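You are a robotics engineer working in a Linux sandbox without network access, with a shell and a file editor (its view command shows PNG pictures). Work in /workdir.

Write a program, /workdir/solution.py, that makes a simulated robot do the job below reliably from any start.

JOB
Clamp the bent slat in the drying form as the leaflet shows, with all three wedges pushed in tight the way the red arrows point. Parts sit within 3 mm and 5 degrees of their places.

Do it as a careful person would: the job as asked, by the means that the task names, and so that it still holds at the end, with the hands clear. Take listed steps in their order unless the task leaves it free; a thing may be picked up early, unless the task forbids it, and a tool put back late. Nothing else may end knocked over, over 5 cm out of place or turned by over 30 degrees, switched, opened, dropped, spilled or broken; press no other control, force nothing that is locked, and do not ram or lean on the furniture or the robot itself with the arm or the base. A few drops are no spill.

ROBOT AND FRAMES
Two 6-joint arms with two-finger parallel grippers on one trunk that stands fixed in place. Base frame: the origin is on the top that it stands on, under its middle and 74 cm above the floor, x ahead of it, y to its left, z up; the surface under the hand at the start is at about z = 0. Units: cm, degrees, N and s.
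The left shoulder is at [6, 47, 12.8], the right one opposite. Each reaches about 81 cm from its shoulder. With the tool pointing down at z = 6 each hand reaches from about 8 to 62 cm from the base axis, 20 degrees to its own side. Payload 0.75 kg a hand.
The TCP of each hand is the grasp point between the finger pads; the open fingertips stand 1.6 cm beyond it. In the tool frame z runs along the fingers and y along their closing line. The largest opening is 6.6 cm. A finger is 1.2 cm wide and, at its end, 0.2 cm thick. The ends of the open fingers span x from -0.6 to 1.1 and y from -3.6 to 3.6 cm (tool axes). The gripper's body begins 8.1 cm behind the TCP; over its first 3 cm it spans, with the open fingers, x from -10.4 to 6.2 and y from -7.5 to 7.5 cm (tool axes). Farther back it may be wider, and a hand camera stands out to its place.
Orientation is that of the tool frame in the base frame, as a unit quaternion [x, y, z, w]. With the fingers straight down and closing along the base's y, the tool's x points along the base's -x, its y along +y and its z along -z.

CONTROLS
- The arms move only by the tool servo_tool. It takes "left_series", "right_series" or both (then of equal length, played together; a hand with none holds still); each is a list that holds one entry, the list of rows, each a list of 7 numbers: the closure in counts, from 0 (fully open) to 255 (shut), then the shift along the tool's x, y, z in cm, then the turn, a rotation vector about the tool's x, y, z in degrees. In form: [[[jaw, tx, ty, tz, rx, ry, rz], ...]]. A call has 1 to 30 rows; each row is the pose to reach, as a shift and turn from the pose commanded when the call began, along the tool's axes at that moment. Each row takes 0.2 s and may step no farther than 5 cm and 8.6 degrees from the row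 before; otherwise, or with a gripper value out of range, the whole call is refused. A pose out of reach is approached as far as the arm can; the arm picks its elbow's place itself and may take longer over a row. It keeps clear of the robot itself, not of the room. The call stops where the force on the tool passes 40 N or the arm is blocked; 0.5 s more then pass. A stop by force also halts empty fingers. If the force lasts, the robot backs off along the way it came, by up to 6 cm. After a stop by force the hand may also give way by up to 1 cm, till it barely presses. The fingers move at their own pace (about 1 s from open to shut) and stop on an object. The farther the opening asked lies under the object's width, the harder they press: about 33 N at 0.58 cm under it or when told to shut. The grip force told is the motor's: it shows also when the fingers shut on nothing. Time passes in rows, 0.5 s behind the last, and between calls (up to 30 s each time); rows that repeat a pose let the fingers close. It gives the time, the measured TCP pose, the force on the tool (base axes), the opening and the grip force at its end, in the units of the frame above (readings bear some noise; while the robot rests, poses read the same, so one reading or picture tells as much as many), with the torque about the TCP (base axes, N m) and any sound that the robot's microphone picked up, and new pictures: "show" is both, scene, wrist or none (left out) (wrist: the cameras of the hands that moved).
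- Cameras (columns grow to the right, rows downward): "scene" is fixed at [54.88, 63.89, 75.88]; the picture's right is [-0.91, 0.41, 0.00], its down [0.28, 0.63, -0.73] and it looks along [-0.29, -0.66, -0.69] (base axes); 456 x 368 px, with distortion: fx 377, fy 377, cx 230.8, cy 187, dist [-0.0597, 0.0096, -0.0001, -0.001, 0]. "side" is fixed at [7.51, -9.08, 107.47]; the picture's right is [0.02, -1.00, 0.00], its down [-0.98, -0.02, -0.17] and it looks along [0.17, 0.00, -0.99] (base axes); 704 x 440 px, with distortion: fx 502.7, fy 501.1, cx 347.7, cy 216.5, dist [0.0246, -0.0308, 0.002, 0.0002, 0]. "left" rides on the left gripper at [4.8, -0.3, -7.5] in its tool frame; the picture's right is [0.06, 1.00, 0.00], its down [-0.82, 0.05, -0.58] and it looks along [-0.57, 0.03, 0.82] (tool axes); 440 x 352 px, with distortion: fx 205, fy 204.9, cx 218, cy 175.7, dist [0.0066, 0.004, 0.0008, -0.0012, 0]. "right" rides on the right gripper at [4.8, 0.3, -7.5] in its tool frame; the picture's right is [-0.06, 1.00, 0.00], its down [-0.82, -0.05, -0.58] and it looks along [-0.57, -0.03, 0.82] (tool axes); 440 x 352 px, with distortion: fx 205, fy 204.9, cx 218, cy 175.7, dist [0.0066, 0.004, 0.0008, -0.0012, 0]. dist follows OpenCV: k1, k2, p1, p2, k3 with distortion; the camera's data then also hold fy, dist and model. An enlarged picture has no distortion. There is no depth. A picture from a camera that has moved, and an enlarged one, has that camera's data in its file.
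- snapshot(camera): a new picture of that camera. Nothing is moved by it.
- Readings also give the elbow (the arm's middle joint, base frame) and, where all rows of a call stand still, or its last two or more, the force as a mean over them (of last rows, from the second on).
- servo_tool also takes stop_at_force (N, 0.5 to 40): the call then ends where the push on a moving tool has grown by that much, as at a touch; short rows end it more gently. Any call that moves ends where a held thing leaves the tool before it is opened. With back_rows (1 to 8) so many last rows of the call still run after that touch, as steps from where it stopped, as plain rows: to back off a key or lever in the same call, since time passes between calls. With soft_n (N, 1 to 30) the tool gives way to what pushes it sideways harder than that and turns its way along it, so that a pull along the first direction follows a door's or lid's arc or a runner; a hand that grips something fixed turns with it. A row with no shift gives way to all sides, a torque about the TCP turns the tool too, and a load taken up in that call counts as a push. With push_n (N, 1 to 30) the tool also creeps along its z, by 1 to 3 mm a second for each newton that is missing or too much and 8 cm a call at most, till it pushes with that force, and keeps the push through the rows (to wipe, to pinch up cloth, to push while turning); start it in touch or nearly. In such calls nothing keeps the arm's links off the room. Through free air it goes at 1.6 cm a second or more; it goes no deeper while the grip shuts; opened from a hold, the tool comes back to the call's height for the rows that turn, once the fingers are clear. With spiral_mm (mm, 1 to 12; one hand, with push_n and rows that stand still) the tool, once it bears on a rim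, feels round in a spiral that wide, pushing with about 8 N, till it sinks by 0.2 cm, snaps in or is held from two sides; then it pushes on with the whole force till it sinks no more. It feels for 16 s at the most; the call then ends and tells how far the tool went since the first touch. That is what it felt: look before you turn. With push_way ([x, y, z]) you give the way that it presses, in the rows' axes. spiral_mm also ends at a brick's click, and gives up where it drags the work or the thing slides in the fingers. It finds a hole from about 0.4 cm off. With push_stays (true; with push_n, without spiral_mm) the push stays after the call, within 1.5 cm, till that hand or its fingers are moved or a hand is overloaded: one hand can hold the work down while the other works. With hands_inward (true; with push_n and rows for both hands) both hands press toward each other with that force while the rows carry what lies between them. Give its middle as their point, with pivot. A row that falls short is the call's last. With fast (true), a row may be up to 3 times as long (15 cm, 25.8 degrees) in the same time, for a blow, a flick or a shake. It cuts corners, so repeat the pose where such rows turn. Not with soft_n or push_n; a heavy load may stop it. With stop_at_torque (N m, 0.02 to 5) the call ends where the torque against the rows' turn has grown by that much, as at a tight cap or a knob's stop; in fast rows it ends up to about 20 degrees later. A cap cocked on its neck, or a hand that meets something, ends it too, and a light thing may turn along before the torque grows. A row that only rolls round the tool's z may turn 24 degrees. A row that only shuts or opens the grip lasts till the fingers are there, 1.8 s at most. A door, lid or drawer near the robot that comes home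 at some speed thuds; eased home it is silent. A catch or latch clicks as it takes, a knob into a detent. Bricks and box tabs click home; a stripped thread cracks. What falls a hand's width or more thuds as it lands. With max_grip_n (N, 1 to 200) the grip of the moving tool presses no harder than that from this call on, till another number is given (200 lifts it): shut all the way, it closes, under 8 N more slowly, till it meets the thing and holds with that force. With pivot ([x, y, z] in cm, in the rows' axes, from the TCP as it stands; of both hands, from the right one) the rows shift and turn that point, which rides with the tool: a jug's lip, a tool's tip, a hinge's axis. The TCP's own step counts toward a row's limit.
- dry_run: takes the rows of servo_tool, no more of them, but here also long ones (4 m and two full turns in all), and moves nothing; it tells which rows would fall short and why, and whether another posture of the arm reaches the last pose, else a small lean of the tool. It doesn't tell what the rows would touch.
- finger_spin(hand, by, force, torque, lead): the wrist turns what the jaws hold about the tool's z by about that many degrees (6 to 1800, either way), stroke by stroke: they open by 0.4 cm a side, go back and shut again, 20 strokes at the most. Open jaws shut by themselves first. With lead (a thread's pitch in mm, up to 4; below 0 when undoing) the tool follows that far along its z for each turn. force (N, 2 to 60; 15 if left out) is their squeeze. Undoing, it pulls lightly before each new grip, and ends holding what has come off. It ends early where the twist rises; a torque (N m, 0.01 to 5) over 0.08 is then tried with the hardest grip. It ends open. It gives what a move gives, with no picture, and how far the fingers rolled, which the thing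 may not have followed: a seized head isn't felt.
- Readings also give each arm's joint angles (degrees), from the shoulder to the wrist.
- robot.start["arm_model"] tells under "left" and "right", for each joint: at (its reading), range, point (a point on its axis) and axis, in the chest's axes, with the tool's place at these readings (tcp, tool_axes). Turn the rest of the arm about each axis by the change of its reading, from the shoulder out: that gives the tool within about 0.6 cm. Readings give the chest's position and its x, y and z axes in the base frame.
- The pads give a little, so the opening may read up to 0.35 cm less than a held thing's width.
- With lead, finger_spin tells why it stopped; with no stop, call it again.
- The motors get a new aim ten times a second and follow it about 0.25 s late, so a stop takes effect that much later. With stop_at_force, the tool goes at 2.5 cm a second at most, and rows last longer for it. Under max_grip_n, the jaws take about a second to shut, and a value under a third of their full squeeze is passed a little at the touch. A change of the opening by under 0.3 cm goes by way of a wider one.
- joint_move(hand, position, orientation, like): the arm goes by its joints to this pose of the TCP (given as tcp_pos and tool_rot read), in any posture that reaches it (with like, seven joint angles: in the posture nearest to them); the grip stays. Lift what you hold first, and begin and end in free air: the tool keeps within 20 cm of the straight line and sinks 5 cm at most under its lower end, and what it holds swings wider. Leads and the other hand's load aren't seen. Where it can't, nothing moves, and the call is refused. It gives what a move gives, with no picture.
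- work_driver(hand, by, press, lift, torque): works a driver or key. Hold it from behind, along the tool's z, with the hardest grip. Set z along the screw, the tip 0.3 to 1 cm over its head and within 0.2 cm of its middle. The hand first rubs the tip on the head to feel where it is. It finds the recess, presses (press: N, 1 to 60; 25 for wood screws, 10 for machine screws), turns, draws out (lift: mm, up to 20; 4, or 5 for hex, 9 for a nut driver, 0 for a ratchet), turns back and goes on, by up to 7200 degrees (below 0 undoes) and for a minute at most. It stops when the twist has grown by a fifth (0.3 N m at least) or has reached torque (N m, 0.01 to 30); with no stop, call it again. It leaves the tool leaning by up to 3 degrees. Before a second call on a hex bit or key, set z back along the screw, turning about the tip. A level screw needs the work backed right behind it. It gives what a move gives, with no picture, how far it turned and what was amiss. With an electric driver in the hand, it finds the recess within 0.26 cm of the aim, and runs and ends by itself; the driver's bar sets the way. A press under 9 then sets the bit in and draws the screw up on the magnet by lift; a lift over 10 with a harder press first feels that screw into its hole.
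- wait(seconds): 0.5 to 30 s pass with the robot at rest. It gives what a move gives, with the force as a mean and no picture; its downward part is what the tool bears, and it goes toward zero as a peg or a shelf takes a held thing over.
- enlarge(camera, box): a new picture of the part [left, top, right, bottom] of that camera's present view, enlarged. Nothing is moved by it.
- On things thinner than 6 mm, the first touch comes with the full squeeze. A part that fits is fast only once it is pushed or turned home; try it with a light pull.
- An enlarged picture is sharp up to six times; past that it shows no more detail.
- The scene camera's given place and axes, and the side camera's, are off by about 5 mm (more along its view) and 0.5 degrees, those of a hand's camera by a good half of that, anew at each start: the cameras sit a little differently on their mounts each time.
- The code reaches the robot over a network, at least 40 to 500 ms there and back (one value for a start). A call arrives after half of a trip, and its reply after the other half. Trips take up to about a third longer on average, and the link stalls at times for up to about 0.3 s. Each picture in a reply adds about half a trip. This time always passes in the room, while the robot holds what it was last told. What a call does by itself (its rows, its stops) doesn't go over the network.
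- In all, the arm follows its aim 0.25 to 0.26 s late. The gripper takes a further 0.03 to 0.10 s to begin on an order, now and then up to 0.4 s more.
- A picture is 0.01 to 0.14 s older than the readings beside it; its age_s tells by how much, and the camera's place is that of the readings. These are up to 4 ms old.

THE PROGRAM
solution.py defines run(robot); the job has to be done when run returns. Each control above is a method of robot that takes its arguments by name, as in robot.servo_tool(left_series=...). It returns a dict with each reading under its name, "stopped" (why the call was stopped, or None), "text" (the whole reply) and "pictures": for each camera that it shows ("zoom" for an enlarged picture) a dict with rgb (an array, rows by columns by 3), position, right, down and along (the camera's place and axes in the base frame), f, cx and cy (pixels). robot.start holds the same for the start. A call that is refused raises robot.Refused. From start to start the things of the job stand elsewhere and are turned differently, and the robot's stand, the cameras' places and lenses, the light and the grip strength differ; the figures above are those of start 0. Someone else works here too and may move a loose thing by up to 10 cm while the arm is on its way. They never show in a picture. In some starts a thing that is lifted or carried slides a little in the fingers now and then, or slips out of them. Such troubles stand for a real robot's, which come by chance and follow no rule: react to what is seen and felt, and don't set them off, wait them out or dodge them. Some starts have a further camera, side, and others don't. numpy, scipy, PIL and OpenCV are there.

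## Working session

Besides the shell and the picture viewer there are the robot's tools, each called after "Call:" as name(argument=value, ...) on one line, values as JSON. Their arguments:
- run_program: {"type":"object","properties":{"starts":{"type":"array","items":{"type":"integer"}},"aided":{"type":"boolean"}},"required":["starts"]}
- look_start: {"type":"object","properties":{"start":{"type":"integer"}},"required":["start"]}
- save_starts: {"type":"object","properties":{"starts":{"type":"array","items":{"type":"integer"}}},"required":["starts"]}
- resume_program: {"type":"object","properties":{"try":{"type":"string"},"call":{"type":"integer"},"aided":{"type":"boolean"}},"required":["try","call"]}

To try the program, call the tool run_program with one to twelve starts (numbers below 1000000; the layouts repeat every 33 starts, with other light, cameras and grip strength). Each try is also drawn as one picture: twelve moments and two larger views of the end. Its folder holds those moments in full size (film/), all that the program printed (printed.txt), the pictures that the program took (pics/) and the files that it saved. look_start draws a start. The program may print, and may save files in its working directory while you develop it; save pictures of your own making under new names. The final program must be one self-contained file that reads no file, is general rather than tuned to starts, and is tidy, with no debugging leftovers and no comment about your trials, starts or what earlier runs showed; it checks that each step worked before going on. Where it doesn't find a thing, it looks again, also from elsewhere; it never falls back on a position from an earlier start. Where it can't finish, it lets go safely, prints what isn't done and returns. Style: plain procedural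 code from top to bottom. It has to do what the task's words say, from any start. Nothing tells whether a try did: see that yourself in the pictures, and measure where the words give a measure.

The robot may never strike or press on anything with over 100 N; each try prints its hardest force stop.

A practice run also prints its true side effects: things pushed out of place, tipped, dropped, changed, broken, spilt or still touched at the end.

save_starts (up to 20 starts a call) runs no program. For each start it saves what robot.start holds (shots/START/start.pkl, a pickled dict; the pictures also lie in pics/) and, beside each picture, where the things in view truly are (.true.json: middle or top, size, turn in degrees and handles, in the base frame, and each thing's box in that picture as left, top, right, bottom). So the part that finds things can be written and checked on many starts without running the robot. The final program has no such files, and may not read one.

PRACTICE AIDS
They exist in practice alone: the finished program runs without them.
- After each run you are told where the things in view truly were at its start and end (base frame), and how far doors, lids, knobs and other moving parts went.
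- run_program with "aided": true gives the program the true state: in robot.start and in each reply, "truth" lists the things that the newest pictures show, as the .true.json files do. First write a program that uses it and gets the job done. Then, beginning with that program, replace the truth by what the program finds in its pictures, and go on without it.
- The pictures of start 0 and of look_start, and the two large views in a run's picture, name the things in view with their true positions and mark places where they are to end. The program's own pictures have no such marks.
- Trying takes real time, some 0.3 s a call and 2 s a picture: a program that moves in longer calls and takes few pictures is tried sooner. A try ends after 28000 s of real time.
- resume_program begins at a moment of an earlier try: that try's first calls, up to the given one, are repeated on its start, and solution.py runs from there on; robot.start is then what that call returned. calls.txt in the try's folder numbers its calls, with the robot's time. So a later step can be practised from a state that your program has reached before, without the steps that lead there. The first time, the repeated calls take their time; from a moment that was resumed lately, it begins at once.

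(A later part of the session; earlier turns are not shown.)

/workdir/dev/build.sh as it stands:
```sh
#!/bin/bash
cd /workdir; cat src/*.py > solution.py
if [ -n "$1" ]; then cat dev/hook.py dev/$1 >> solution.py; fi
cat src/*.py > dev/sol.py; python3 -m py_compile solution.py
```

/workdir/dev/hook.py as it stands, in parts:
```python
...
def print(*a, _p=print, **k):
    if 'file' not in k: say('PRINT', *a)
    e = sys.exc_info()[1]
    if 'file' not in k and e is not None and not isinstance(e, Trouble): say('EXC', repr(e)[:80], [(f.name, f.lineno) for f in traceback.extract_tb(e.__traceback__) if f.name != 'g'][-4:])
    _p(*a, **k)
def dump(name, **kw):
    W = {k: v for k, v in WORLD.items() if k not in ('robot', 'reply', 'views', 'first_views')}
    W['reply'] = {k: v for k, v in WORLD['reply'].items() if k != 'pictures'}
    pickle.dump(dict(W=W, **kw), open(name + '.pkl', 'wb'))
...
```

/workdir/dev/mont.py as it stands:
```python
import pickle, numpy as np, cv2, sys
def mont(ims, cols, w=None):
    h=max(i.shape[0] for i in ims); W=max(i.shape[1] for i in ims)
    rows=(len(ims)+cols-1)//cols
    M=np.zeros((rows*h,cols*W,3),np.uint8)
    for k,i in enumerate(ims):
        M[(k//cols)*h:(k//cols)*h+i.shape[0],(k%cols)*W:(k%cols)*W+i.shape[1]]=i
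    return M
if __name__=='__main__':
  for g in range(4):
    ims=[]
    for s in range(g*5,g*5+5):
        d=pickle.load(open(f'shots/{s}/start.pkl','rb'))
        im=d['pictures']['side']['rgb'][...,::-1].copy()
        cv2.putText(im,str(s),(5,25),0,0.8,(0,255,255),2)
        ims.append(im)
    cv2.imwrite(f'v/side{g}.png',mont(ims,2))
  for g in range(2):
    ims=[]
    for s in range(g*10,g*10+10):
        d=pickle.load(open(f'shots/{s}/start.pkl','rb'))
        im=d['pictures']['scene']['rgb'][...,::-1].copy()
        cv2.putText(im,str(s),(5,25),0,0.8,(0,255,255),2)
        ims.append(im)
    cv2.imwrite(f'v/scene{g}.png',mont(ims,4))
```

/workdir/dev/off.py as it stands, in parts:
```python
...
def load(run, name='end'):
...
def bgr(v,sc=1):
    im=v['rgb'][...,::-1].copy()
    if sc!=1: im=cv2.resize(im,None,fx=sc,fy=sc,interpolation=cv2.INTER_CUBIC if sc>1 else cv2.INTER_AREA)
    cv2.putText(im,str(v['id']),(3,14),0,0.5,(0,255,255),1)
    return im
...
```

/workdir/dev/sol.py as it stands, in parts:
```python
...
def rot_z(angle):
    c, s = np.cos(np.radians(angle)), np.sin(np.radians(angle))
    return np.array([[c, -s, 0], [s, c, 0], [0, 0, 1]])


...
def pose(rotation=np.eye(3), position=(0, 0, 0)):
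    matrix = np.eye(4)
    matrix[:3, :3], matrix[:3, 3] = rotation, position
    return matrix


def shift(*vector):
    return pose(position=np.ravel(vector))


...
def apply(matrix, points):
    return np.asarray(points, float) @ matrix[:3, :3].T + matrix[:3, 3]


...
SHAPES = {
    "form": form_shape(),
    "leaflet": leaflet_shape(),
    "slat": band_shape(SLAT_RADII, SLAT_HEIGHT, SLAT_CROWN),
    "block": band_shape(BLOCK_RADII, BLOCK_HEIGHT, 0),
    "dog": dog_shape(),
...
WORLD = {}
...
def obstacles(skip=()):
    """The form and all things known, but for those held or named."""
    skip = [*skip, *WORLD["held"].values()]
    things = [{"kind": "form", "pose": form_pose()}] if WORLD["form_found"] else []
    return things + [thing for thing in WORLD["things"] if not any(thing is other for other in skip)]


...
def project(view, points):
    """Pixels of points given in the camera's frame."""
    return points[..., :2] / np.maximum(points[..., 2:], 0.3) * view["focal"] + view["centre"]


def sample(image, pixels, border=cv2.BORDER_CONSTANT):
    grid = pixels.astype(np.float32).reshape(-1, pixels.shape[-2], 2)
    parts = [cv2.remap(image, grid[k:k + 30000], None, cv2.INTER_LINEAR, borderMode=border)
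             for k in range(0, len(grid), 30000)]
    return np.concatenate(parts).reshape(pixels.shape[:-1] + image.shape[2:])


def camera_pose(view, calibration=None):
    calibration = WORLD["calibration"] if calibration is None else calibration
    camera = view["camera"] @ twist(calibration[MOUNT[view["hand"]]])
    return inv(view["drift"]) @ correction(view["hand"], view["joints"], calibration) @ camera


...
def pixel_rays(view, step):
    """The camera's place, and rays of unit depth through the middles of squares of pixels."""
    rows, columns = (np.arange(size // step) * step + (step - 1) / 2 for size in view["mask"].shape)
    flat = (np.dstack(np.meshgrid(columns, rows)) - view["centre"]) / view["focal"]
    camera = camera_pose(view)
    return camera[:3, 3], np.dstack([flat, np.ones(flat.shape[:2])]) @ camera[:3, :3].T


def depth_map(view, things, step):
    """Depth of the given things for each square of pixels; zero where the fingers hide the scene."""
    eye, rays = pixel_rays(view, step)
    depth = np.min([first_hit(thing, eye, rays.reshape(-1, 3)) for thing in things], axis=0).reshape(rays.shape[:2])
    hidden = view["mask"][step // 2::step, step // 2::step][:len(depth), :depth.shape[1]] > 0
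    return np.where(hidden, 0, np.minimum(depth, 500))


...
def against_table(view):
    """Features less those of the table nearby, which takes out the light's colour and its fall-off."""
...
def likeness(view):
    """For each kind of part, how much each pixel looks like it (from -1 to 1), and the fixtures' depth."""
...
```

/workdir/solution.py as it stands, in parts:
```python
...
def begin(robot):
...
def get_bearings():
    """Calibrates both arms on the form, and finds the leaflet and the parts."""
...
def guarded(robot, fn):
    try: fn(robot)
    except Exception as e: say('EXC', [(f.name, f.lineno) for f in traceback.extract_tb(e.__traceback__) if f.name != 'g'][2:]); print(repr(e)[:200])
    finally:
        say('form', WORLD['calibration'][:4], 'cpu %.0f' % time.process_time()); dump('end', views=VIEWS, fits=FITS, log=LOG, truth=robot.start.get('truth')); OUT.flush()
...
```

```bash
cd /workdir/dev && cat > b358.py <<'E'
from off import *
d,vs=load('063_start358')
WORLD['table_colours']={'left':[],'right':[]}
T={'kind':'block','pose':pose(rot_z(179+90),[47.7,32.1,1.5])@shift(-1.7,0,0)}
ims=[]
for v in vs[:40]:
    p=apply(inv(camera_pose(v)),T['pose'][:3,3]); u=project(v,p)
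    if p[2]>2 and (u>0).all() and (u<[440,352]).all():
        im=bgr(v); L=likeness(v)['block']
        sk=SHAPES['block']['skin']; top=sk[(sk[:,5]>.9)&(sk[:,6]>0)]
        px=project(v,apply(inv(camera_pose(v))@T['pose'],top[:,:3]))
        a=sample(against_table(v),px); a=np.c_[a[:,0],a[:,1]+a[:,2],a[:,1]-a[:,2]]
        print(v['id'],v['hand'],'top',np.median(a,0),'rgb',np.median(sample(v['rgb'],px),0),'L %.2f'%np.median(sample(L,px)),'dist %.0f'%norm(p))
        ims+=[im,cv2.applyColorMap(np.uint8(np.clip((L+1)*127,0,255)),cv2.COLORMAP_JET)]
ims=ims[:12]; ims+=[ims[0]*0]*(-len(ims)%4)
cv2.imwrite('/tmp/pics.png',cv2.resize(np.vstack([np.hstack(ims[k:k+4]) for k in range(0,len(ims),4)]),None,fx=.8,fy=.8))
E
python3 b358.py
```

```text
0 left top [-0.7  -0.14  0.08] rgb [133.  114.   97.5] L -0.06 dist 41
3 right top [ 0.3  -0.2  -0.04] rgb [222.  211.5 183. ] L 0.62 dist 56
5 right top [-1.73 -0.05 -0.03] rgb [23. 20. 15.] L -0.03 dist 60
6 right top [0. 0. 0.] rgb [0. 0. 0.] L 0.00 dist 75
8 right top [-1.88 -0.08 -0.05] rgb [17. 14. 11.] L -0.02 dist 82
13 left top [-1.52 -0.01  0.09] rgb [52.5 42.  36. ] L -0.04 dist 52
15 left top [ 0.11 -0.21  0.06] rgb [252.5 245.  222. ] L -0.37 dist 48
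16 left top [0. 0. 0.] rgb [0. 0. 0.] L 0.00 dist 46
17 left top [ 0.15 -0.31  0.08] rgb [255. 255. 254.] L -0.45 dist 44
18 left top [ 0.16 -0.29  0.03] rgb [255.  255.  248.5] L -0.17 dist 39
19 left top [ 0.16 -0.32  0.06] rgb [255. 255. 253.] L -0.43 dist 46
20 left top [ 0.13 -0.28  0.1 ] rgb [254.  254.  252.5] L -0.15 dist 49
26 right top [ 0.04 -0.13 -0.04] rgb [157.5 139.5 113. ] L -0.02 dist 48
27 right top [ 0.05 -0.13 -0.03] rgb [168.5 152.5 127. ] L -0.04 dist 63
28 right top [ 0.01 -0.07 -0.02] rgb [179.  161.  131.5] L -0.54 dist 86
29 right top [ 0.25 -0.2  -0.02] rgb [225. 217. 197.] L 0.51 dist 98
30 left top [ 0.2  -0.3   0.05] rgb [255. 255. 254.] L -0.18 dist 30
31 left top [ 0.12 -0.27  0.11] rgb [255.  255.  254.5] L -0.56 dist 45
33 left top [ 0.24 -0.35  0.03] rgb [254.  254.  252.5] L 0.10 dist 28
34 left top [-0.91 -0.03  0.06] rgb [64.  54.5 46. ] L -0.03 dist 26
39 right top [0. 0. 0.] rgb [0. 0. 0.] L 0.00 dist 75
```

View /tmp/pics.png

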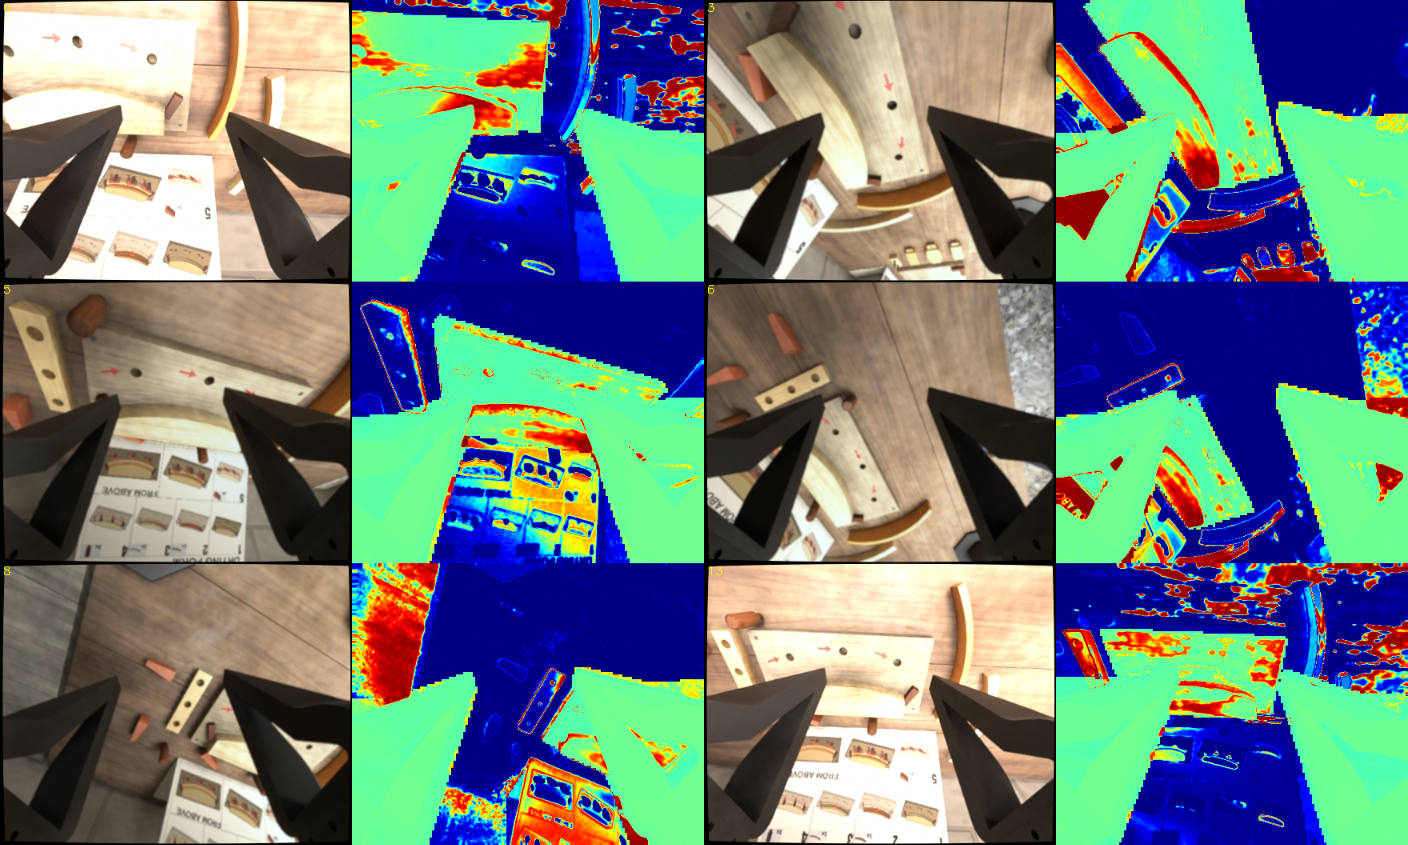

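Call:
save_starts(starts=[1000,1001,1002,1003,1004,1005,1006,1007,1008,1009,1010,1011,1012,1013,1014,1015,1016,1017,1018,358])

```text
shots/1000: start.pkl, pics/000_scene.true.json, pics/000_right.true.json, pics/000_left.true.json, pics/000_side.true.json
shots/1001: start.pkl, pics/000_scene.true.json, pics/000_right.true.json, pics/000_left.true.json, pics/000_side.true.json
shots/1002: start.pkl, pics/000_scene.true.json, pics/000_right.true.json, pics/000_left.true.json, pics/000_side.true.json
shots/1003: start.pkl, pics/000_scene.true.json, pics/000_right.true.json, pics/000_left.true.json, pics/000_side.true.json
shots/1004: start.pkl, pics/000_scene.true.json, pics/000_right.true.json, pics/000_left.true.json, pics/000_side.true.json
shots/1005: start.pkl, pics/000_scene.true.json, pics/000_right.true.json, pics/000_left.true.json, pics/000_side.true.json
shots/1006: start.pkl, pics/000_scene.true.json, pics/000_right.true.json, pics/000_left.true.json, pics/000_side.true.json
shots/1007: start.pkl, pics/000_scene.true.json, pics/000_right.true.json, pics/000_left.true.json, pics/000_side.true.json
shots/1008: start.pkl, pics/000_scene.true.json, pics/000_right.true.json, pics/000_left.true.json, pics/000_side.true.json
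shots/1009: start.pkl, pics/000_scene.true.json, pics/000_right.true.json, pics/000_left.true.json, pics/000_side.true.json
shots/1010: start.pkl, pics/000_scene.true.json, pics/000_right.true.json, pics/000_left.true.json, pics/000_side.true.json
shots/1011: start.pkl, pics/000_scene.true.json, pics/000_right.true.json, pics/000_left.true.json, pics/000_side.true.json
shots/1012: start.pkl, pics/000_scene.true.json, pics/000_right.true.json, pics/000_left.true.json, pics/000_side.true.json
shots/1013: start.pkl, pics/000_scene.true.json, pics/000_right.true.json, pics/000_left.true.json, pics/000_side.true.json
shots/1014: start.pkl, pics/000_scene.true.json, pics/000_right.true.json, pics/000_left.true.json, pics/000_side.true.json
shots/1015: start.pkl, pics/000_scene.true.json, pics/000_right.true.json, pics/000_left.true.json, pics/000_side.true.json
shots/1016: start.pkl, pics/000_scene.true.json, pics/000_right.true.json, pics/000_left.true.json, pics/000_side.true.json
shots/1017: start.pkl, pics/000_scene.true.json, pics/000_right.true.json, pics/000_left.true.json, pics/000_side.true.json
shots/1018: start.pkl, pics/000_scene.true.json, pics/000_right.true.json, pics/000_left.true.json, pics/000_side.true.json
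shots/358: start.pkl, pics/000_scene.true.json, pics/000_right.true.json, pics/000_left.true.json, pics/000_side.true.json
```

```bash
cd /workdir; ls shots | tr '\n' ' '; df -h /workdir | tail -1; ls runs/*/end.pkl | wc -l; ls runs/059_start126/pics | head -8
```

```text
0 1 10 1000 1001 1002 1003 1004 1005 1006 1007 1008 1009 1010 1011 1012 1013 1014 1015 1016 1017 1018 11 12 13 14 15 16 17 18 19 2 20 21 22 23 24 25 26 27 28 29 3 30 31 32 358 4 5 6 7 8 9 /dev/vda        252G  4.2G   78G   6% /
58
000_left.json
000_left.png
000_right.json
000_right.png
000_scene.json
000_scene.png
000_side.json
000_side.png
```

```bash
cd /workdir && cat > dev/expo.py <<'E'
import glob,cv2,numpy as np,re,os,sys
rows={}
for d in glob.glob('/workdir/shots/*/pics')+glob.glob('/workdir/runs/*_start*/pics'):
    n=int(re.findall(r'(\d+)/pics',d)[0])
    if n in rows or not os.path.exists(d+'/000_left.png'): continue
    r=[]
    for h in ('left','right'):
        im=cv2.imread(f'{d}/000_{h}.png')[:110].astype(float)
        if h=='right': im=im[:,250:]
        m=np.median(im.reshape(-1,3),0)[::-1]; g=im.mean(2)
        noise=np.median(abs(g-cv2.blur(g,(3,3))))
        r+=[*m,(im[...,2]>=250).mean(),(im.min(2)>=248).mean(),noise]
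    rows[n]=np.array(r)
import pickle; pickle.dump(rows,open('/tmp/expo.pkl','wb'))
A=np.array(list(rows.values())); N=np.array(list(rows)); print(len(N),'starts')
def show(name,key,k=9):
    o=np.argsort(-key)[:k]; print(name,' '.join('%d:%.2f'%(N[i],key[i]) for i in o),'| median %.2f'%np.median(key))
for h,o in (('left',0),('right',6)):
    show(h+' green',A[:,o+1]); show(h+' dark',-A[:,o+1]); show(h+' clipped',A[:,o+3]); show(h+' white',A[:,o+4]); show(h+' noise',A[:,o+5]/A[:,o+1]*100)
    show(h+' warm',np.log(A[:,o]/A[:,o+2]),5); show(h+' cold',-np.log(A[:,o]/A[:,o+2]),5)
E
python3 dev/expo.py; ls runs/*/end.pkl | tr '\n' ' ' | sed 's/runs\///g; s/\/end.pkl//g'; ls -la runs/063_start358/end.pkl runs/041*/end.pkl | head -5
```

```text
78 starts
left green 358:248.00 1012:227.00 1016:207.00 30:197.00 19:191.00 1010:190.50 14:185.00 1003:182.00 16:180.00 | median 156.50
left dark 1015:-114.00 23:-118.00 11:-118.00 5:-122.00 1004:-123.00 116:-123.00 1005:-124.00 17:-130.00 130:-130.00 | median -156.50
left clipped 358:0.88 1012:0.73 1016:0.55 114:0.34 16:0.33 1000:0.30 30:0.30 1010:0.30 128:0.27 | median 0.01
left white 358:0.28 16:0.23 1012:0.16 1016:0.08 14:0.05 114:0.03 31:0.03 30:0.03 1003:0.02 | median 0.00
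left noise 1008:0.82 1013:0.81 111:0.80 3:0.77 391:0.76 129:0.75 122:0.74 1007:0.72 20:0.72 | median 0.57
left warm 25:0.54 116:0.51 128:0.50 1004:0.50 11:0.50 | median 0.36
left cold 126:-0.16 16:-0.17 358:-0.21 1011:-0.22 7:-0.22 | median -0.36
right green 124:254.00 1011:247.00 19:238.00 1016:233.00 114:223.00 127:223.00 4:217.00 30:213.00 1010:210.00 | median 171.50
right dark 112:-117.00 11:-119.00 1004:-122.00 27:-126.00 130:-129.00 125:-131.00 1007:-138.00 1003:-139.00 15:-142.00 | median -171.50
right clipped 124:0.75 19:0.74 1016:0.68 1011:0.66 127:0.50 114:0.49 1014:0.45 1012:0.43 4:0.38 | median 0.02
right white 124:0.27 1011:0.19 1016:0.18 120:0.14 1017:0.10 19:0.07 113:0.06 1003:0.05 1012:0.04 | median 0.00
right noise 1003:1.15 24:0.98 115:0.98 11:0.93 2:0.92 0:0.86 112:0.85 125:0.85 117:0.84 | median 0.61
right warm 11:0.52 31:0.49 117:0.45 25:0.45 1014:0.41 | median 0.30
right cold 125:-0.12 14:-0.13 124:-0.15 1007:-0.15 1013:-0.16 | median -0.30
007_start0 008_start1 008_start10 008_start11 008_start16 008_start2 008_start3 008_start4 008_start5 008_start6 008_start7 008_start8 008_start9 009_start8 010_start7 011_start7 012_start7 013_start7 014_start7 014_start8 014_start9 015_start7 016_start6 017_start7 018_start6 019_start7 020_start0 020_start3 020_start5 021_start0 022_start2 023_start0 024_start0 026_start2 029_start0 029_start1 031_start3 033_start3 034_start3 035_start3 036_start0 037_start9 039_start2 050_start0 050_start107 050_start12 053_start110 054_start110 055_start110 056_start110 057_start110 058_start110 063_start126 063_start127 063_start132 063_start330 063_start358 063_start391 -rw-r--r-- 1 agent agent 57925802 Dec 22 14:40 runs/063_start358/end.pklls: cannot access 'runs/041*/end.pkl': No such file or directory
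```

```bash
cd /workdir && cat > dev/t_bear.py <<'E'
def bearings(robot):
    begin(robot); get_bearings()
def run(robot): guarded(robot, bearings)
E
dev/build.sh t_bear.py
```

```text
(no output)
```

Call:
run_program(starts=[1012,1016,1011,124,1015,1004,30,114], aided=true)

```text
start 1012: the program ran to its end; ended at 178 s after 97 calls; force stops 0; side effects: none; picture: runs/065_start1012/film.png
truly, at the start (base frame, cm): bent slat middle [48.7, 5.8, 2.6], turned -93.0 degrees; curved clamping block middle [43.4, 31.5, 1.5], turned -9.0 degrees; bench dog middle [43.4, -32.3, 3.8], turned -90.0 degrees; wedge middle [11.4, -14.7, 2.1], turned 140.0 degrees; bench dog middle [33.4, -37.4, 3.8], turned 53.0 degrees; wedge middle [55.5, -36.3, 2.1], turned 162.0 degrees; bench dog middle [15.5, -22.0, 3.8], turned -1.0 degrees; wedge middle [18.3, -40.7, 2.1], turned 93.0 degrees; dog stand middle [35.0, -25.0, 1.3], turned -90.0 degrees; round peg middle [47.0, 64.0, 2.3], turned -90.0 degrees; narrow slat middle [39.7, 64.7, 1.0], turned -3.0 degrees; wide splat middle [31.2, 64.7, 1.0], turned -1.0 degrees; peg stand middle [47.0, 66.5, 0.9], turned -90.0 degrees; round peg middle [47.0, 69.0, 2.3], turned -90.0 degrees; narrow slat middle [22.5, 64.7, 1.0], turned 2.0 degrees
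truly, at the end (base frame, cm): bent slat middle [48.7, 5.8, 2.6], turned -93.0 degrees; curved clamping block middle [43.4, 31.5, 1.5], turned -9.0 degrees; bench dog middle [43.4, -32.3, 3.8], turned -90.0 degrees; wedge middle [11.4, -14.7, 2.1], turned 140.0 degrees; bench dog middle [33.4, -37.4, 3.8], turned 53.0 degrees; wedge middle [55.5, -36.3, 2.1], turned 162.0 degrees; bench dog middle [15.5, -22.0, 3.8], turned -1.0 degrees; wedge middle [18.3, -40.7, 2.1], turned 93.0 degrees; wide splat middle [31.2, 64.7, 1.0], turned -1.0 degrees; narrow slat middle [22.5, 64.7, 1.0], turned 2.0 degrees; narrow slat middle [39.7, 64.7, 1.0], turned -3.0 degrees; dog stand middle [35.0, -25.0, 1.3], turned -90.0 degrees; round peg middle [47.0, 64.0, 2.3], turned -90.0 degrees; peg stand middle [47.0, 66.5, 0.9], turned -90.0 degrees; round peg middle [47.0, 69.0, 2.3], turned -90.0 degrees; arched top rail middle [45.5, -84.5, 2.6], turned -91.0 degrees

start 1016: the program ran to its end; ended at 196 s after 98 calls; force stops 0; side effects: none; picture: runs/065_start1016/film.png
truly, at the start (base frame, cm): bent slat middle [35.3, 16.6, 2.6], turned -180.0 degrees; curved clamping block middle [44.5, 29.0, 1.5], turned -175.0 degrees; bench dog middle [22.0, -23.5, 3.8], turned 50.0 degrees; wedge middle [45.3, -38.6, 2.1], turned -164.0 degrees; bench dog middle [47.2, -30.4, 3.8], turned 24.0 degrees; wedge middle [13.0, -33.8, 2.1], turned 41.0 degrees; bench dog middle [22.8, -45.8, 3.8], turned -166.0 degrees; wedge middle [19.3, -11.3, 2.1], turned -5.0 degrees; round peg middle [47.0, 59.0, 2.3], turned -90.0 degrees; narrow slat middle [39.7, 59.7, 1.0], turned -3.0 degrees; wide splat middle [31.2, 59.7, 1.0], turned -1.0 degrees; peg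 stand middle [47.0, 61.5, 0.9], turned -90.0 degrees; round peg middle [47.0, 64.0, 2.3], turned -90.0 degrees; narrow slat middle [22.5, 59.7, 1.0], turned 2.0 degrees; dog stand middle [35.0, -30.0, 1.3], turned -90.0 degrees
truly, at the end (base frame, cm): bent slat middle [35.3, 16.6, 2.6], turned -180.0 degrees; curved clamping block middle [44.5, 29.0, 1.5], turned -175.0 degrees; bench dog middle [22.0, -23.5, 3.8], turned 50.0 degrees; wedge middle [45.3, -38.6, 2.1], turned -164.0 degrees; bench dog middle [47.2, -30.4, 3.8], turned 24.0 degrees; wedge middle [13.0, -33.8, 2.1], turned 41.0 degrees; bench dog middle [22.8, -45.8, 3.8], turned -166.0 degrees; wedge middle [19.3, -11.3, 2.1], turned -5.0 degrees; dog stand middle [35.0, -30.0, 1.3], turned -90.0 degrees; leaflet middle [62.1, -14.2, 13.3], turned -92.0 degrees; wide splat middle [31.2, 59.7, 1.0], turned -1.0 degrees; narrow slat middle [22.5, 59.7, 1.0], turned 2.0 degrees; narrow slat middle [39.7, 59.7, 1.0], turned -3.0 degrees; round peg middle [47.0, 59.0, 2.3], turned -90.0 degrees; peg stand middle [47.0, 61.5, 0.9], turned -90.0 degrees; round peg middle [47.0, 64.0, 2.3], turned -90.0 degrees

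start 1011: the program ran to its end; ended at 202 s after 103 calls; force stops 0; side effects: none; picture: runs/065_start1011/film.png
truly, at the start (base frame, cm): bent slat middle [23.4, 26.3, 2.6], turned -165.0 degrees; curved clamping block middle [34.9, 37.0, 1.5], turned -179.0 degrees; bench dog middle [39.4, -14.4, 3.8], turned -161.0 degrees; wedge middle [32.3, -44.1, 2.1], turned 55.0 degrees; bench dog middle [8.8, -8.0, 3.8], turned -73.0 degrees; wedge middle [3.3, -19.4, 2.1], turned 109.0 degrees; bench dog middle [18.4, -40.9, 3.8], turned 117.0 degrees; wedge middle [37.8, -33.6, 2.1], turned 113.0 degrees; dog stand middle [25.0, -25.0, 1.3], turned -90.0 degrees; leaflet middle [52.7, -1.5, 13.3], turned -90.0 degrees
truly, at the end (base frame, cm): bent slat middle [23.4, 26.3, 2.6], turned -165.0 degrees; curved clamping block middle [34.9, 37.0, 1.5], turned -179.0 degrees; bench dog middle [39.4, -14.4, 3.8], turned -161.0 degrees; wedge middle [32.3, -44.1, 2.1], turned 55.0 degrees; bench dog middle [8.8, -8.0, 3.8], turned -73.0 degrees; wedge middle [3.3, -19.4, 2.1], turned 109.0 degrees; bench dog middle [18.4, -40.9, 3.8], turned 117.0 degrees; wedge middle [37.8, -33.6, 2.1], turned 113.0 degrees; dog stand middle [25.0, -25.0, 1.3], turned -90.0 degrees; round peg middle [37.0, 64.0, 2.3], turned -90.0 degrees; narrow slat middle [29.7, 64.7, 1.0], turned -3.0 degrees; wide splat middle [21.2, 64.7, 1.0], turned -1.0 degrees; peg stand middle [37.0, 66.5, 0.9], turned -90.0 degrees; round peg middle [37.0, 69.0, 2.3], turned -90.0 degrees; narrow slat middle [12.5, 64.7, 1.0], turned 2.0 degrees

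start 124: the program ran to its end; ended at 157 s after 84 calls; force stops 0; side effects: none; picture: runs/065_start124/film.png
truly, at the start (base frame, cm): bent slat middle [29.7, 23.6, 2.6], turned -1.0 degrees; curved clamping block middle [37.6, 41.8, 1.5], turned -8.0 degrees; bench dog middle [30.5, -29.7, 3.8], turned 87.0 degrees; wedge middle [13.3, -12.8, 2.1], turned 177.0 degrees; bench dog middle [13.9, -27.8, 3.8], turned 135.0 degrees; wedge middle [35.2, -35.9, 2.1], turned 73.0 degrees; bench dog middle [47.9, -0.6, 3.8], turned 173.0 degrees; wedge middle [56.1, -27.4, 2.1], turned -145.0 degrees; dog stand middle [35.0, -25.0, 1.3], turned -90.0 degrees; leaflet middle [62.5, 8.5, 13.3], turned -90.0 degrees
truly, at the end (base frame, cm): bent slat middle [29.7, 23.6, 2.6], turned -1.0 degrees; curved clamping block middle [37.6, 41.8, 1.5], turned -8.0 degrees; bench dog middle [30.5, -29.7, 3.8], turned 87.0 degrees; wedge middle [13.3, -12.8, 2.1], turned 177.0 degrees; bench dog middle [13.9, -27.8, 3.8], turned 135.0 degrees; wedge middle [35.2, -35.9, 2.1], turned 73.0 degrees; bench dog middle [47.9, -0.6, 3.8], turned 173.0 degrees; wedge middle [56.1, -27.4, 2.1], turned -145.0 degrees; dog stand middle [35.0, -25.0, 1.3], turned -90.0 degrees; leaflet middle [62.5, 8.5, 13.3], turned -90.0 degrees

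start 1015: the program ran to its end; ended at 98 s after 51 calls; force stops 0; side effects: none; picture: runs/065_start1015/film.png
truly, at the start (base frame, cm): bent slat middle [29.7, 23.6, 2.6], turned -1.0 degrees; curved clamping block middle [37.6, 41.8, 1.5], turned -8.0 degrees; bench dog middle [30.5, -29.7, 3.8], turned 87.0 degrees; wedge middle [13.3, -12.8, 2.1], turned 177.0 degrees; bench dog middle [13.9, -27.8, 3.8], turned 135.0 degrees; wedge middle [35.2, -35.9, 2.1], turned 73.0 degrees; bench dog middle [47.9, -0.6, 3.8], turned 173.0 degrees; wedge middle [56.1, -27.4, 2.1], turned -145.0 degrees; dog stand middle [35.0, -25.0, 1.3], turned -90.0 degrees; leaflet middle [62.5, 8.5, 13.3], turned -90.0 degrees
truly, at the end (base frame, cm): bent slat middle [29.7, 23.6, 2.6], turned -1.0 degrees; curved clamping block middle [37.6, 41.8, 1.5], turned -8.0 degrees; bench dog middle [30.5, -29.7, 3.8], turned 87.0 degrees; wedge middle [13.3, -12.8, 2.1], turned 177.0 degrees; bench dog middle [13.9, -27.8, 3.8], turned 135.0 degrees; wedge middle [35.2, -35.9, 2.1], turned 73.0 degrees; bench dog middle [47.9, -0.6, 3.8], turned 173.0 degrees; wedge middle [56.1, -27.4, 2.1], turned -145.0 degrees; dog stand middle [35.0, -25.0, 1.3], turned -90.0 degrees; leaflet middle [62.5, 8.5, 13.3], turned -90.0 degrees; wide splat middle [31.2, 64.7, 1.0], turned -1.0 degrees; narrow slat middle [22.5, 64.7, 1.0], turned 2.0 degrees; narrow slat middle [39.7, 64.7, 1.0], turned -3.0 degrees; round peg middle [47.0, 64.0, 2.3], turned -90.0 degrees; peg stand middle [47.0, 66.5, 0.9], turned -90.0 degrees; round peg middle [47.0, 69.0, 2.3], turned -90.0 degrees

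start 1004: the program ran to its end; ended at 87 s after 44 calls; force stops 0; side effects: none; picture: runs/065_start1004/film.png
truly, at the start (base frame, cm): bent slat middle [28.9, 15.8, 2.6], turned 173.0 degrees; curved clamping block middle [31.2, 33.9, 1.5], turned -32.0 degrees; bench dog middle [12.9, -22.7, 3.8], turned -29.0 degrees; wedge middle [32.6, -40.1, 2.1], turned 14.0 degrees; bench dog middle [39.3, -38.1, 3.8], turned -102.0 degrees; wedge middle [1.9, -15.7, 2.1], turned 48.0 degrees; bench dog middle [14.2, -11.8, 3.8], turned 120.0 degrees; wedge middle [10.9, -31.8, 2.1], turned 33.0 degrees; round peg middle [42.0, 59.0, 2.3], turned -90.0 degrees; dog stand middle [30.0, -30.0, 1.3], turned -90.0 degrees; narrow slat middle [34.7, 59.7, 1.0], turned -3.0 degrees; peg stand middle [42.0, 61.5, 0.9], turned -90.0 degrees; round peg middle [42.0, 64.0, 2.3], turned -90.0 degrees; wide splat middle [26.2, 59.7, 1.0], turned -1.0 degrees; leaflet middle [54.8, -16.7, 13.3], turned -84.0 degrees; narrow slat middle [17.5, 59.7, 1.0], turned 2.0 degrees
truly, at the end (base frame, cm): bent slat middle [28.9, 15.8, 2.6], turned 173.0 degrees; curved clamping block middle [31.2, 33.9, 1.5], turned -32.0 degrees; bench dog middle [12.9, -22.7, 3.8], turned -29.0 degrees; wedge middle [32.6, -40.1, 2.1], turned 14.0 degrees; bench dog middle [39.3, -38.1, 3.8], turned -102.0 degrees; wedge middle [1.9, -15.7, 2.1], turned 48.0 degrees; bench dog middle [14.2, -11.8, 3.8], turned 120.0 degrees; wedge middle [10.9, -31.8, 2.1], turned 33.0 degrees; dog stand middle [30.0, -30.0, 1.3], turned -90.0 degrees; leaflet middle [54.8, -16.7, 13.3], turned -84.0 degrees

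start 30: the program ran to its end; ended at 75 s after 44 calls; force stops 0; side effects: none; picture: runs/065_start30/film.png
truly, at the start (base frame, cm): bent slat middle [31.3, 23.5, 2.6], turned -168.0 degrees; curved clamping block middle [36.7, 41.1, 1.5], turned 29.0 degrees; bench dog middle [48.9, 4.5, 1.2], turned 88.0 degrees; wedge middle [16.2, -35.4, 2.1], turned 7.0 degrees; bench dog middle [17.8, -17.6, 3.8], turned -123.0 degrees; wedge middle [47.1, -11.3, 2.1], turned -68.0 degrees; bench dog middle [36.1, -22.3, 3.4], turned 57.0 degrees; wedge middle [46.9, -44.1, 2.1], turned 66.0 degrees; dog stand middle [35.0, -25.0, 1.3], turned -90.0 degrees; leaflet middle [62.6, -10.9, 13.3], turned -90.0 degrees
truly, at the end (base frame, cm): bent slat middle [31.3, 23.5, 2.6], turned -168.0 degrees; curved clamping block middle [36.7, 41.1, 1.5], turned 29.0 degrees; bench dog middle [48.9, 4.5, 1.2], turned 88.0 degrees; wedge middle [16.2, -35.4, 2.1], turned 7.0 degrees; bench dog middle [17.8, -17.6, 3.8], turned -123.0 degrees; wedge middle [47.1, -11.3, 2.1], turned -68.0 degrees; bench dog middle [36.1, -22.3, 3.4], turned 57.0 degrees; wedge middle [46.9, -44.1, 2.1], turned 66.0 degrees; dog stand middle [35.0, -25.0, 1.3], turned -90.0 degrees

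start 114: the program ran to its end; ended at 86 s after 44 calls; force stops 0; side effects: none; picture: runs/065_start114/film.png
truly, at the start (base frame, cm): bent slat middle [43.9, 13.6, 2.6], turned -67.0 degrees; curved clamping block middle [29.5, 34.8, 1.5], turned 179.0 degrees; bench dog middle [39.5, -45.6, 3.8], turned -143.0 degrees; wedge middle [22.5, -27.4, 2.1], turned -157.0 degrees; bench dog middle [28.5, -46.0, 3.8], turned -24.0 degrees; wedge middle [48.0, -25.1, 2.1], turned 110.0 degrees; bench dog middle [47.5, -14.7, 3.8], turned 138.0 degrees; wedge middle [30.7, -53.1, 2.1], turned -43.0 degrees; dog stand middle [35.0, -35.0, 1.3], turned -90.0 degrees; round peg middle [47.0, 54.0, 2.3], turned -90.0 degrees; narrow slat middle [39.7, 54.7, 1.0], turned -3.0 degrees; round peg middle [47.0, 59.0, 2.3], turned -90.0 degrees; wide splat middle [31.2, 54.7, 1.0], turned -1.0 degrees; peg stand middle [47.0, 56.5, 0.9], turned -90.0 degrees; narrow slat middle [22.5, 54.7, 1.0], turned 2.0 degrees; leaflet middle [62.7, -11.5, 13.3], turned -90.0 degrees
truly, at the end (base frame, cm): bent slat middle [43.9, 13.6, 2.6], turned -67.0 degrees; curved clamping block middle [29.5, 34.8, 1.5], turned 179.0 degrees; bench dog middle [39.5, -45.6, 3.8], turned -143.0 degrees; wedge middle [22.5, -27.4, 2.1], turned -157.0 degrees; bench dog middle [28.5, -46.0, 3.8], turned -24.0 degrees; wedge middle [48.0, -25.1, 2.1], turned 110.0 degrees; bench dog middle [47.5, -14.7, 3.8], turned 138.0 degrees; wedge middle [30.7, -53.1, 2.1], turned -43.0 degrees; dog stand middle [35.0, -35.0, 1.3], turned -90.0 degrees
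```

```bash
cd /workdir && cp solution_final_d.py solution.py; for s in 1012 1016 1011 124 1015; do echo == $s; grep "search\|PRINT" runs/065_start$s/out.txt | sed -E "s/ yaw [-0-9.]+ tilt [0-9.]+//g; s/ cpu.*//; s/ +/ /g" | cut -c1-150; done
```

```text
== 1012
 71.4 search stand [2, 6, 7, 8] ['[ 35.38 -24.79 1.58] t0.48']
 71.4 search slat [2, 6, 7, 8] ['[47.24 6.3 2.54] t0.67']
 71.4 search block [2, 6, 7, 8] []
 71.4 search wedge [2, 6, 7, 8] ['[ 56.05 -35.82 2.17] t0.88', '[ 11.71 -14.66 2.29] t0.78', '[ 19.05 -40.63 2.37] t0.76']
 71.4 search dog [2, 6, 7, 8] ['[ 43.89 -32.01 3.99] t0.77', '[ 33.98 -37.13 4.01] t0.73', '[ 15.9 -21.86 3.96] t0.64']
 110.3 search block [2, 6, 7, 8] ['[43.02 29.98 1.69] t0.25']
 127.8 search block [27, 28] []
 159.1 search block [2, 6, 7, 8] ['[ 41.78 -56.09 1.29] t0.20']
 177.5 search block [35, 36] ['[ 40.68 -56.27 1.43] t0.29']
== 1016
 77.6 search stand [2, 6, 7, 8] ['[ 35.3 -29.35 1.17] t0.57']
 77.6 search slat [2, 6, 7, 8] ['[34.92 18.87 2.43] t0.62']
 77.6 search block [2, 6, 7, 8] ['[43.8 31.45 1.17] t0.63']
 77.6 search wedge [2, 6, 7, 8] ['[ 45.81 -37.9 1.83] t0.80', '[ 13.32 -33.54 1.81] t0.70', '[ 19.36 -10.84 1.76] t0.42']
 77.6 search dog [2, 6, 7, 8] ['[ 47.62 -29.71 3.47] t0.63', '[ 22.21 -22.98 3.66] t0.55', '[ 8.67 45.93 0.98] t0.22']
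 101.2 search dog [21, 22] []
 135.1 search dog [2, 6, 7, 8] ['[ 23.44 -45.22 3.6 ] t0.32']
 151.4 search dog [29, 30] []
 195.2 search dog [2, 6, 7, 8] ['[ 23.4 -45.27 3.61] t0.41']
== 1011
 80.6 search stand [2, 6, 7, 8] ['[ 25.06 -24.85 1.18] t0.76']
 80.6 search slat [2, 6, 7, 8] ['[22.43 27.95 2.61] t0.62']
 80.6 search block [2, 6, 7, 8] ['[34.29 38.94 1.37] t0.64']
 80.6 search wedge [2, 6, 7, 8] ['[ 32.62 -43.81 1.87] t0.75', '[ 38.06 -33.24 1.86] t0.68', '[ 3.12 -19.27 1.85] t0.47']
 80.6 search dog [2, 6, 7, 8] ['[ 39.49 -14.08 3.4 ] t0.50', '[ 7.21 -5.05 1.09] t0.37', '[ 18.8 -40.7 3.73] t0.18']
 101.9 search dog [21, 22] ['[ 18.76 -40.75 3.62] t0.35']
 133.4 search dog [2, 6, 7, 8] ['[ 18.88 -40.65 3.69] t0.23']
 147.9 search dog [29, 30] ['[ 18.75 -40.73 3.61] t0.28']
 186.0 search dog [2, 6, 7, 8] ['[ 18.88 -40.65 3.67] t0.27']
 201.8 search dog [37, 38] ['[ 18.77 -40.74 3.58] t0.35']
== 124
 77.6 search stand [2, 6, 7, 8] ['[ 34.63 -24.68 1.19] t0.61']
 77.6 search slat [2, 6, 7, 8] ['[29.2 22.28 2.65] t0.65']
 77.6 search block [2, 6, 7, 8] ['[36.76 40.32 1.54] t0.67']
 77.6 search wedge [2, 6, 7, 8] ['[ 55.8 -27.06 1.86] t0.79', '[ 34.93 -35.58 1.97] t0.79']
 77.6 search dog [2, 6, 7, 8] ['[ 13.58 -27.52 3.73] t0.75', '[ 30.13 -29.28 3.75] t0.56', '[47.42 -0.29 3.52] t0.38']
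 120.2 search wedge [2, 6, 7, 8] []
 156.2 search wedge [2, 6, 7, 8] ['[ 12.98 -12.52 1.95] t0.47']
== 1015
 77.2 search stand [2, 6, 7, 8] ['[ 34.59 -24.68 1.25] t0.72']
 77.2 search slat [2, 6, 7, 8] ['[29.17 22.24 2.66] t0.71']
 77.2 search block [2, 6, 7, 8] ['[36.76 40.24 1.59] t0.65']
 77.2 search wedge [2, 6, 7, 8] ['[ 55.77 -27.13 1.86] t0.83', '[ 12.9 -12.47 1.95] t0.79', '[ 34.86 -35.6 1.93] t0.76']
 77.2 search dog [2, 6, 7, 8] ['[ 13.5 -27.48 3.71] t0.69', '[ 30.02 -29.28 3.73] t0.54', '[47.37 -0.33 3.52] t0.34']
 98.1 search dog [21, 22] ['[47.62 -0.27 3.57] t0.51']
```

```bash
cd /workdir/dev && cat > clip.py <<'E'
from off import *
ims=[]
for run,hand,ids in (('065_start1011','right',(8,9,21)),('065_start1012','left',(17,18,27)),('065_start1016','right',(8,9,29))):
    d,vs=load(run); P=[]
    for v in vs[:21]:
        if v['hand']!=hand: continue
        eye,rays=pixel_rays(v,8); spots=eye-rays*eye[2]/np.minimum(rays[...,2:],-1e-3)
        table=(depth_map(v,obstacles(),8)==500)&(abs(spots[...,:2]-[28,0])<[22,45]).all(2)
        P.append(cv2.GaussianBlur(v['rgb'],(0,0),0.7)[4::8,4::8][:len(rays),:rays.shape[1]][table])
    P=np.vstack(P).astype(float); print(run,len(P))
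    for lo in range(60,250,20):
        m=(P[:,2]>=lo)&(P[:,2]<lo+20)
        if m.sum()>15:
            L=np.log(P[m]+6); print('  B',lo,'n',m.sum(),'rgb',np.median(P[m],0),'R-G %.3f G-B %.3f'%(np.median(L[:,0]-L[:,1]),np.median(L[:,1]-L[:,2])),'Rq',np.percentile(P[m,0],[10,90]))
    ims+=[bgr(vs[i]) for i in ids]
cv2.imwrite('/tmp/pics.png',np.vstack([np.hstack(ims[k:k+3]) for k in range(0,len(ims),3)]))
E
python3 clip.py
```

```text
065_start1011 5831
  B 60 n 832 rgb [92. 79. 70.] R-G 0.148 G-B 0.122 Rq [ 78. 110.]
  B 80 n 806 rgb [118. 101.  89.] R-G 0.144 G-B 0.118 Rq [101. 140.]
  B 100 n 705 rgb [145. 124. 109.] R-G 0.149 G-B 0.125 Rq [120. 168.]
  B 120 n 604 rgb [176. 150. 130.] R-G 0.153 G-B 0.143 Rq [146.  193.7]
  B 140 n 517 rgb [198. 170. 149.] R-G 0.141 G-B 0.129 Rq [168.6 216.4]
  B 160 n 437 rgb [226. 194. 169.] R-G 0.150 G-B 0.136 Rq [194. 242.]
  B 180 n 310 rgb [248. 215. 189.] R-G 0.125 G-B 0.133 Rq [223. 255.]
  B 200 n 214 rgb [254. 236. 208.] R-G 0.063 G-B 0.131 Rq [239.3 255. ]
  B 220 n 44 rgb [255. 251. 224.] R-G 0.012 G-B 0.088 Rq [242.9 255. ]
  B 240 n 27 rgb [255. 255. 255.] R-G 0.000 G-B 0.000 Rq [252.6 255. ]
065_start1012 5098
  B 60 n 41 rgb [116.  94.  68.] R-G 0.232 G-B 0.298 Rq [ 91. 158.]
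  B 80 n 65 rgb [149. 122.  88.] R-G 0.197 G-B 0.322 Rq [121.8 180. ]
  B 100 n 88 rgb [171.5 143.  110. ] R-G 0.183 G-B 0.223 Rq [153.4 202. ]
  B 120 n 154 rgb [196. 164. 131.] R-G 0.173 G-B 0.216 Rq [181.  210.7]
  B 140 n 371 rgb [223. 190. 152.] R-G 0.162 G-B 0.216 Rq [210. 236.]
  B 160 n 941 rgb [251. 213. 171.] R-G 0.149 G-B 0.213 Rq [235. 254.]
  B 180 n 1322 rgb [254. 234. 190.] R-G 0.076 G-B 0.206 Rq [252. 255.]
  B 200 n 1178 rgb [255. 253. 209.] R-G 0.004 G-B 0.181 Rq [254. 255.]
  B 220 n 555 rgb [255. 255. 227.] R-G 0.000 G-B 0.109 Rq [254. 255.]
  B 240 n 333 rgb [255. 255. 250.] R-G 0.000 G-B 0.016 Rq [254. 255.]
065_start1016 5496
  B 60 n 701 rgb [105.  85.  69.] R-G 0.198 G-B 0.189 Rq [ 91. 126.]
  B 80 n 574 rgb [134.  109.5  89. ] R-G 0.195 G-B 0.189 Rq [113.3 157. ]
  B 100 n 582 rgb [168. 137. 110.] R-G 0.197 G-B 0.208 Rq [139.  192.9]
  B 120 n 658 rgb [200. 162. 130.] R-G 0.204 G-B 0.212 Rq [172. 222.]
  B 140 n 783 rgb [235. 188. 150.] R-G 0.210 G-B 0.227 Rq [208. 253.]
  B 160 n 589 rgb [253. 210. 168.] R-G 0.165 G-B 0.219 Rq [228. 255.]
  B 180 n 444 rgb [254. 232. 188.] R-G 0.088 G-B 0.207 Rq [250.3 255. ]
  B 200 n 283 rgb [255. 248. 208.] R-G 0.023 G-B 0.163 Rq [254. 255.]
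  B 220 n 50 rgb [255. 255. 223.] R-G 0.000 G-B 0.127 Rq [254. 255.]
```

View /tmp/pics.png

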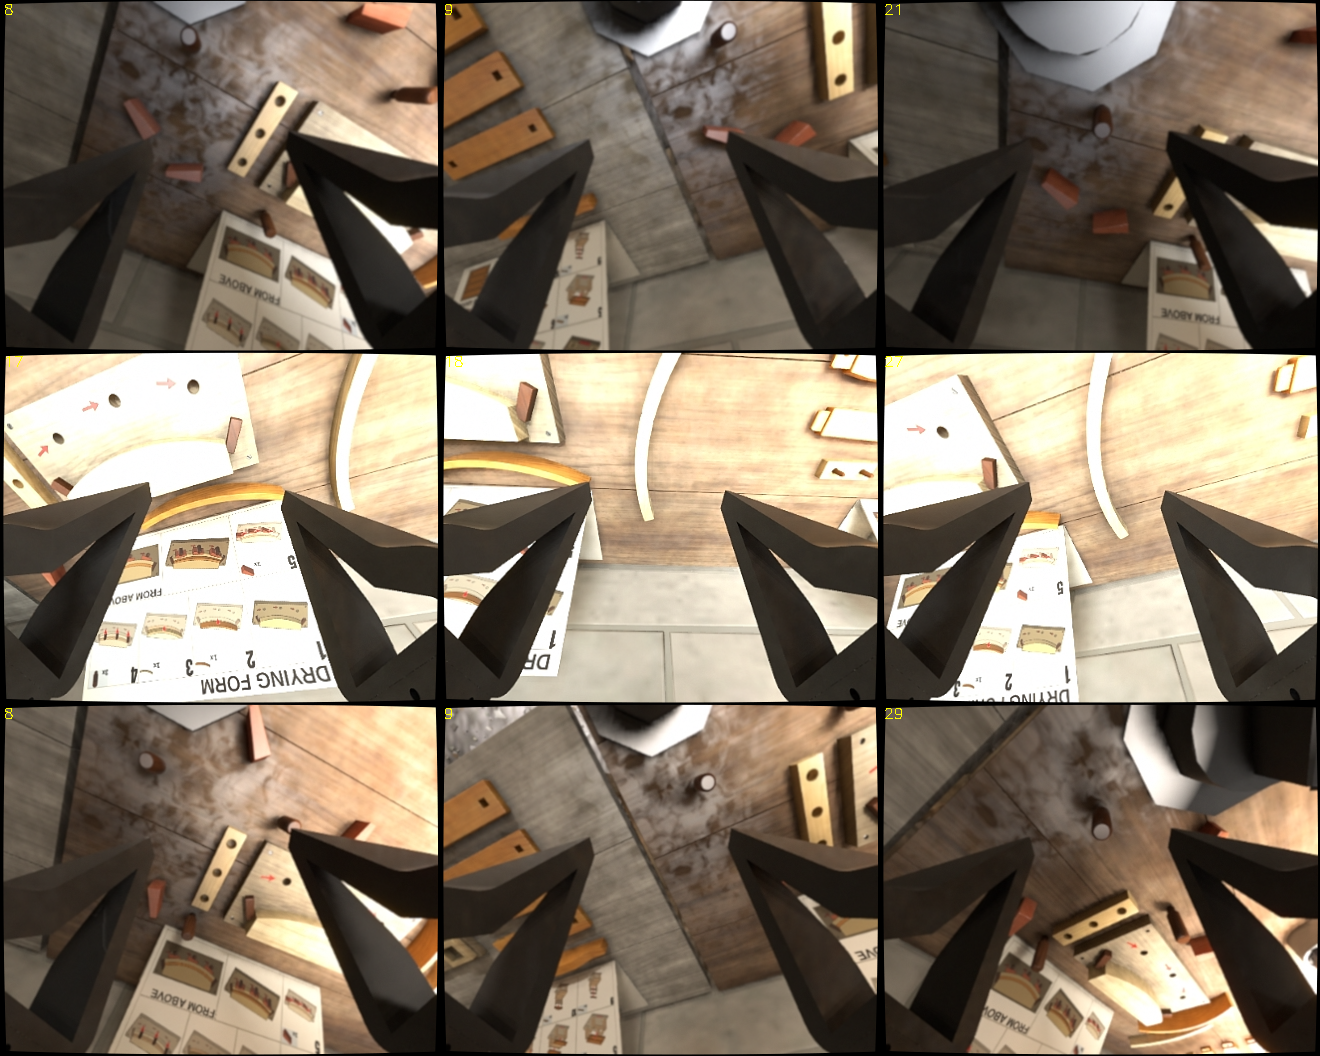

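```bash
cd /workdir; dev/build.sh; cp solution_final_d.py solution.py; cd dev; cat > mkbench.py <<'E'
import pickle,glob,re,json,os,numpy as np
os.makedirs('/workdir/dev/bench',exist_ok=True)
for f in sorted(glob.glob('/workdir/runs/*/end.pkl')):
    name=f.split('/')[-2]
    if os.path.exists(f'/workdir/dev/bench/{name}.pkl'): continue
    try: d=pickle.load(open(f,'rb'))
    except Exception as e: print(name,'unreadable'); continue
    if 'views' not in d or len(d['views'])<21 or d['views'][0][2]['time_s']>1: continue
    hands=''.join(v[0][0] for v in d['views'][:22])
    if not hands.startswith('lr'+'r'*11+'l'*8): print(name,hands); continue
    n=int(name.split('start')[1]); keep=len(d['views']) if name.startswith('065') or name.startswith('066') else 39 if n==358 else 21
    pickle.dump({'W':d['W'],'views':d['views'][:keep],'start':n},open(f'/workdir/dev/bench/{name}.pkl','wb'))
E
python3 mkbench.py | tail -20; ls bench | tr '\n' ' '
```

```text
031_start3 lrllllrrrrrrrrrrllllrr
035_start3 lrrrrrrrrrrrrrrrrrrrrr
036_start0 lrlrrrrlllllllllllllll
037_start9 lrrrrrrrrrrrrrrrrrrrrr
055_start110 lrrrrrrrrrllllllllllll
058_start110 lrrrrrrrrrllllllllllll
011_start7.pkl 014_start7.pkl 014_start8.pkl 014_start9.pkl 015_start7.pkl 019_start7.pkl 020_start0.pkl 020_start3.pkl 020_start5.pkl 022_start2.pkl 029_start0.pkl 029_start1.pkl 039_start2.pkl 050_start0.pkl 050_start107.pkl 050_start12.pkl 054_start110.pkl 063_start126.pkl 063_start127.pkl 063_start132.pkl 063_start330.pkl 063_start358.pkl 063_start391.pkl 065_start1004.pkl 065_start1011.pkl 065_start1012.pkl 065_start1015.pkl 065_start1016.pkl 065_start114.pkl 065_start124.pkl 065_start30.pkl 
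```

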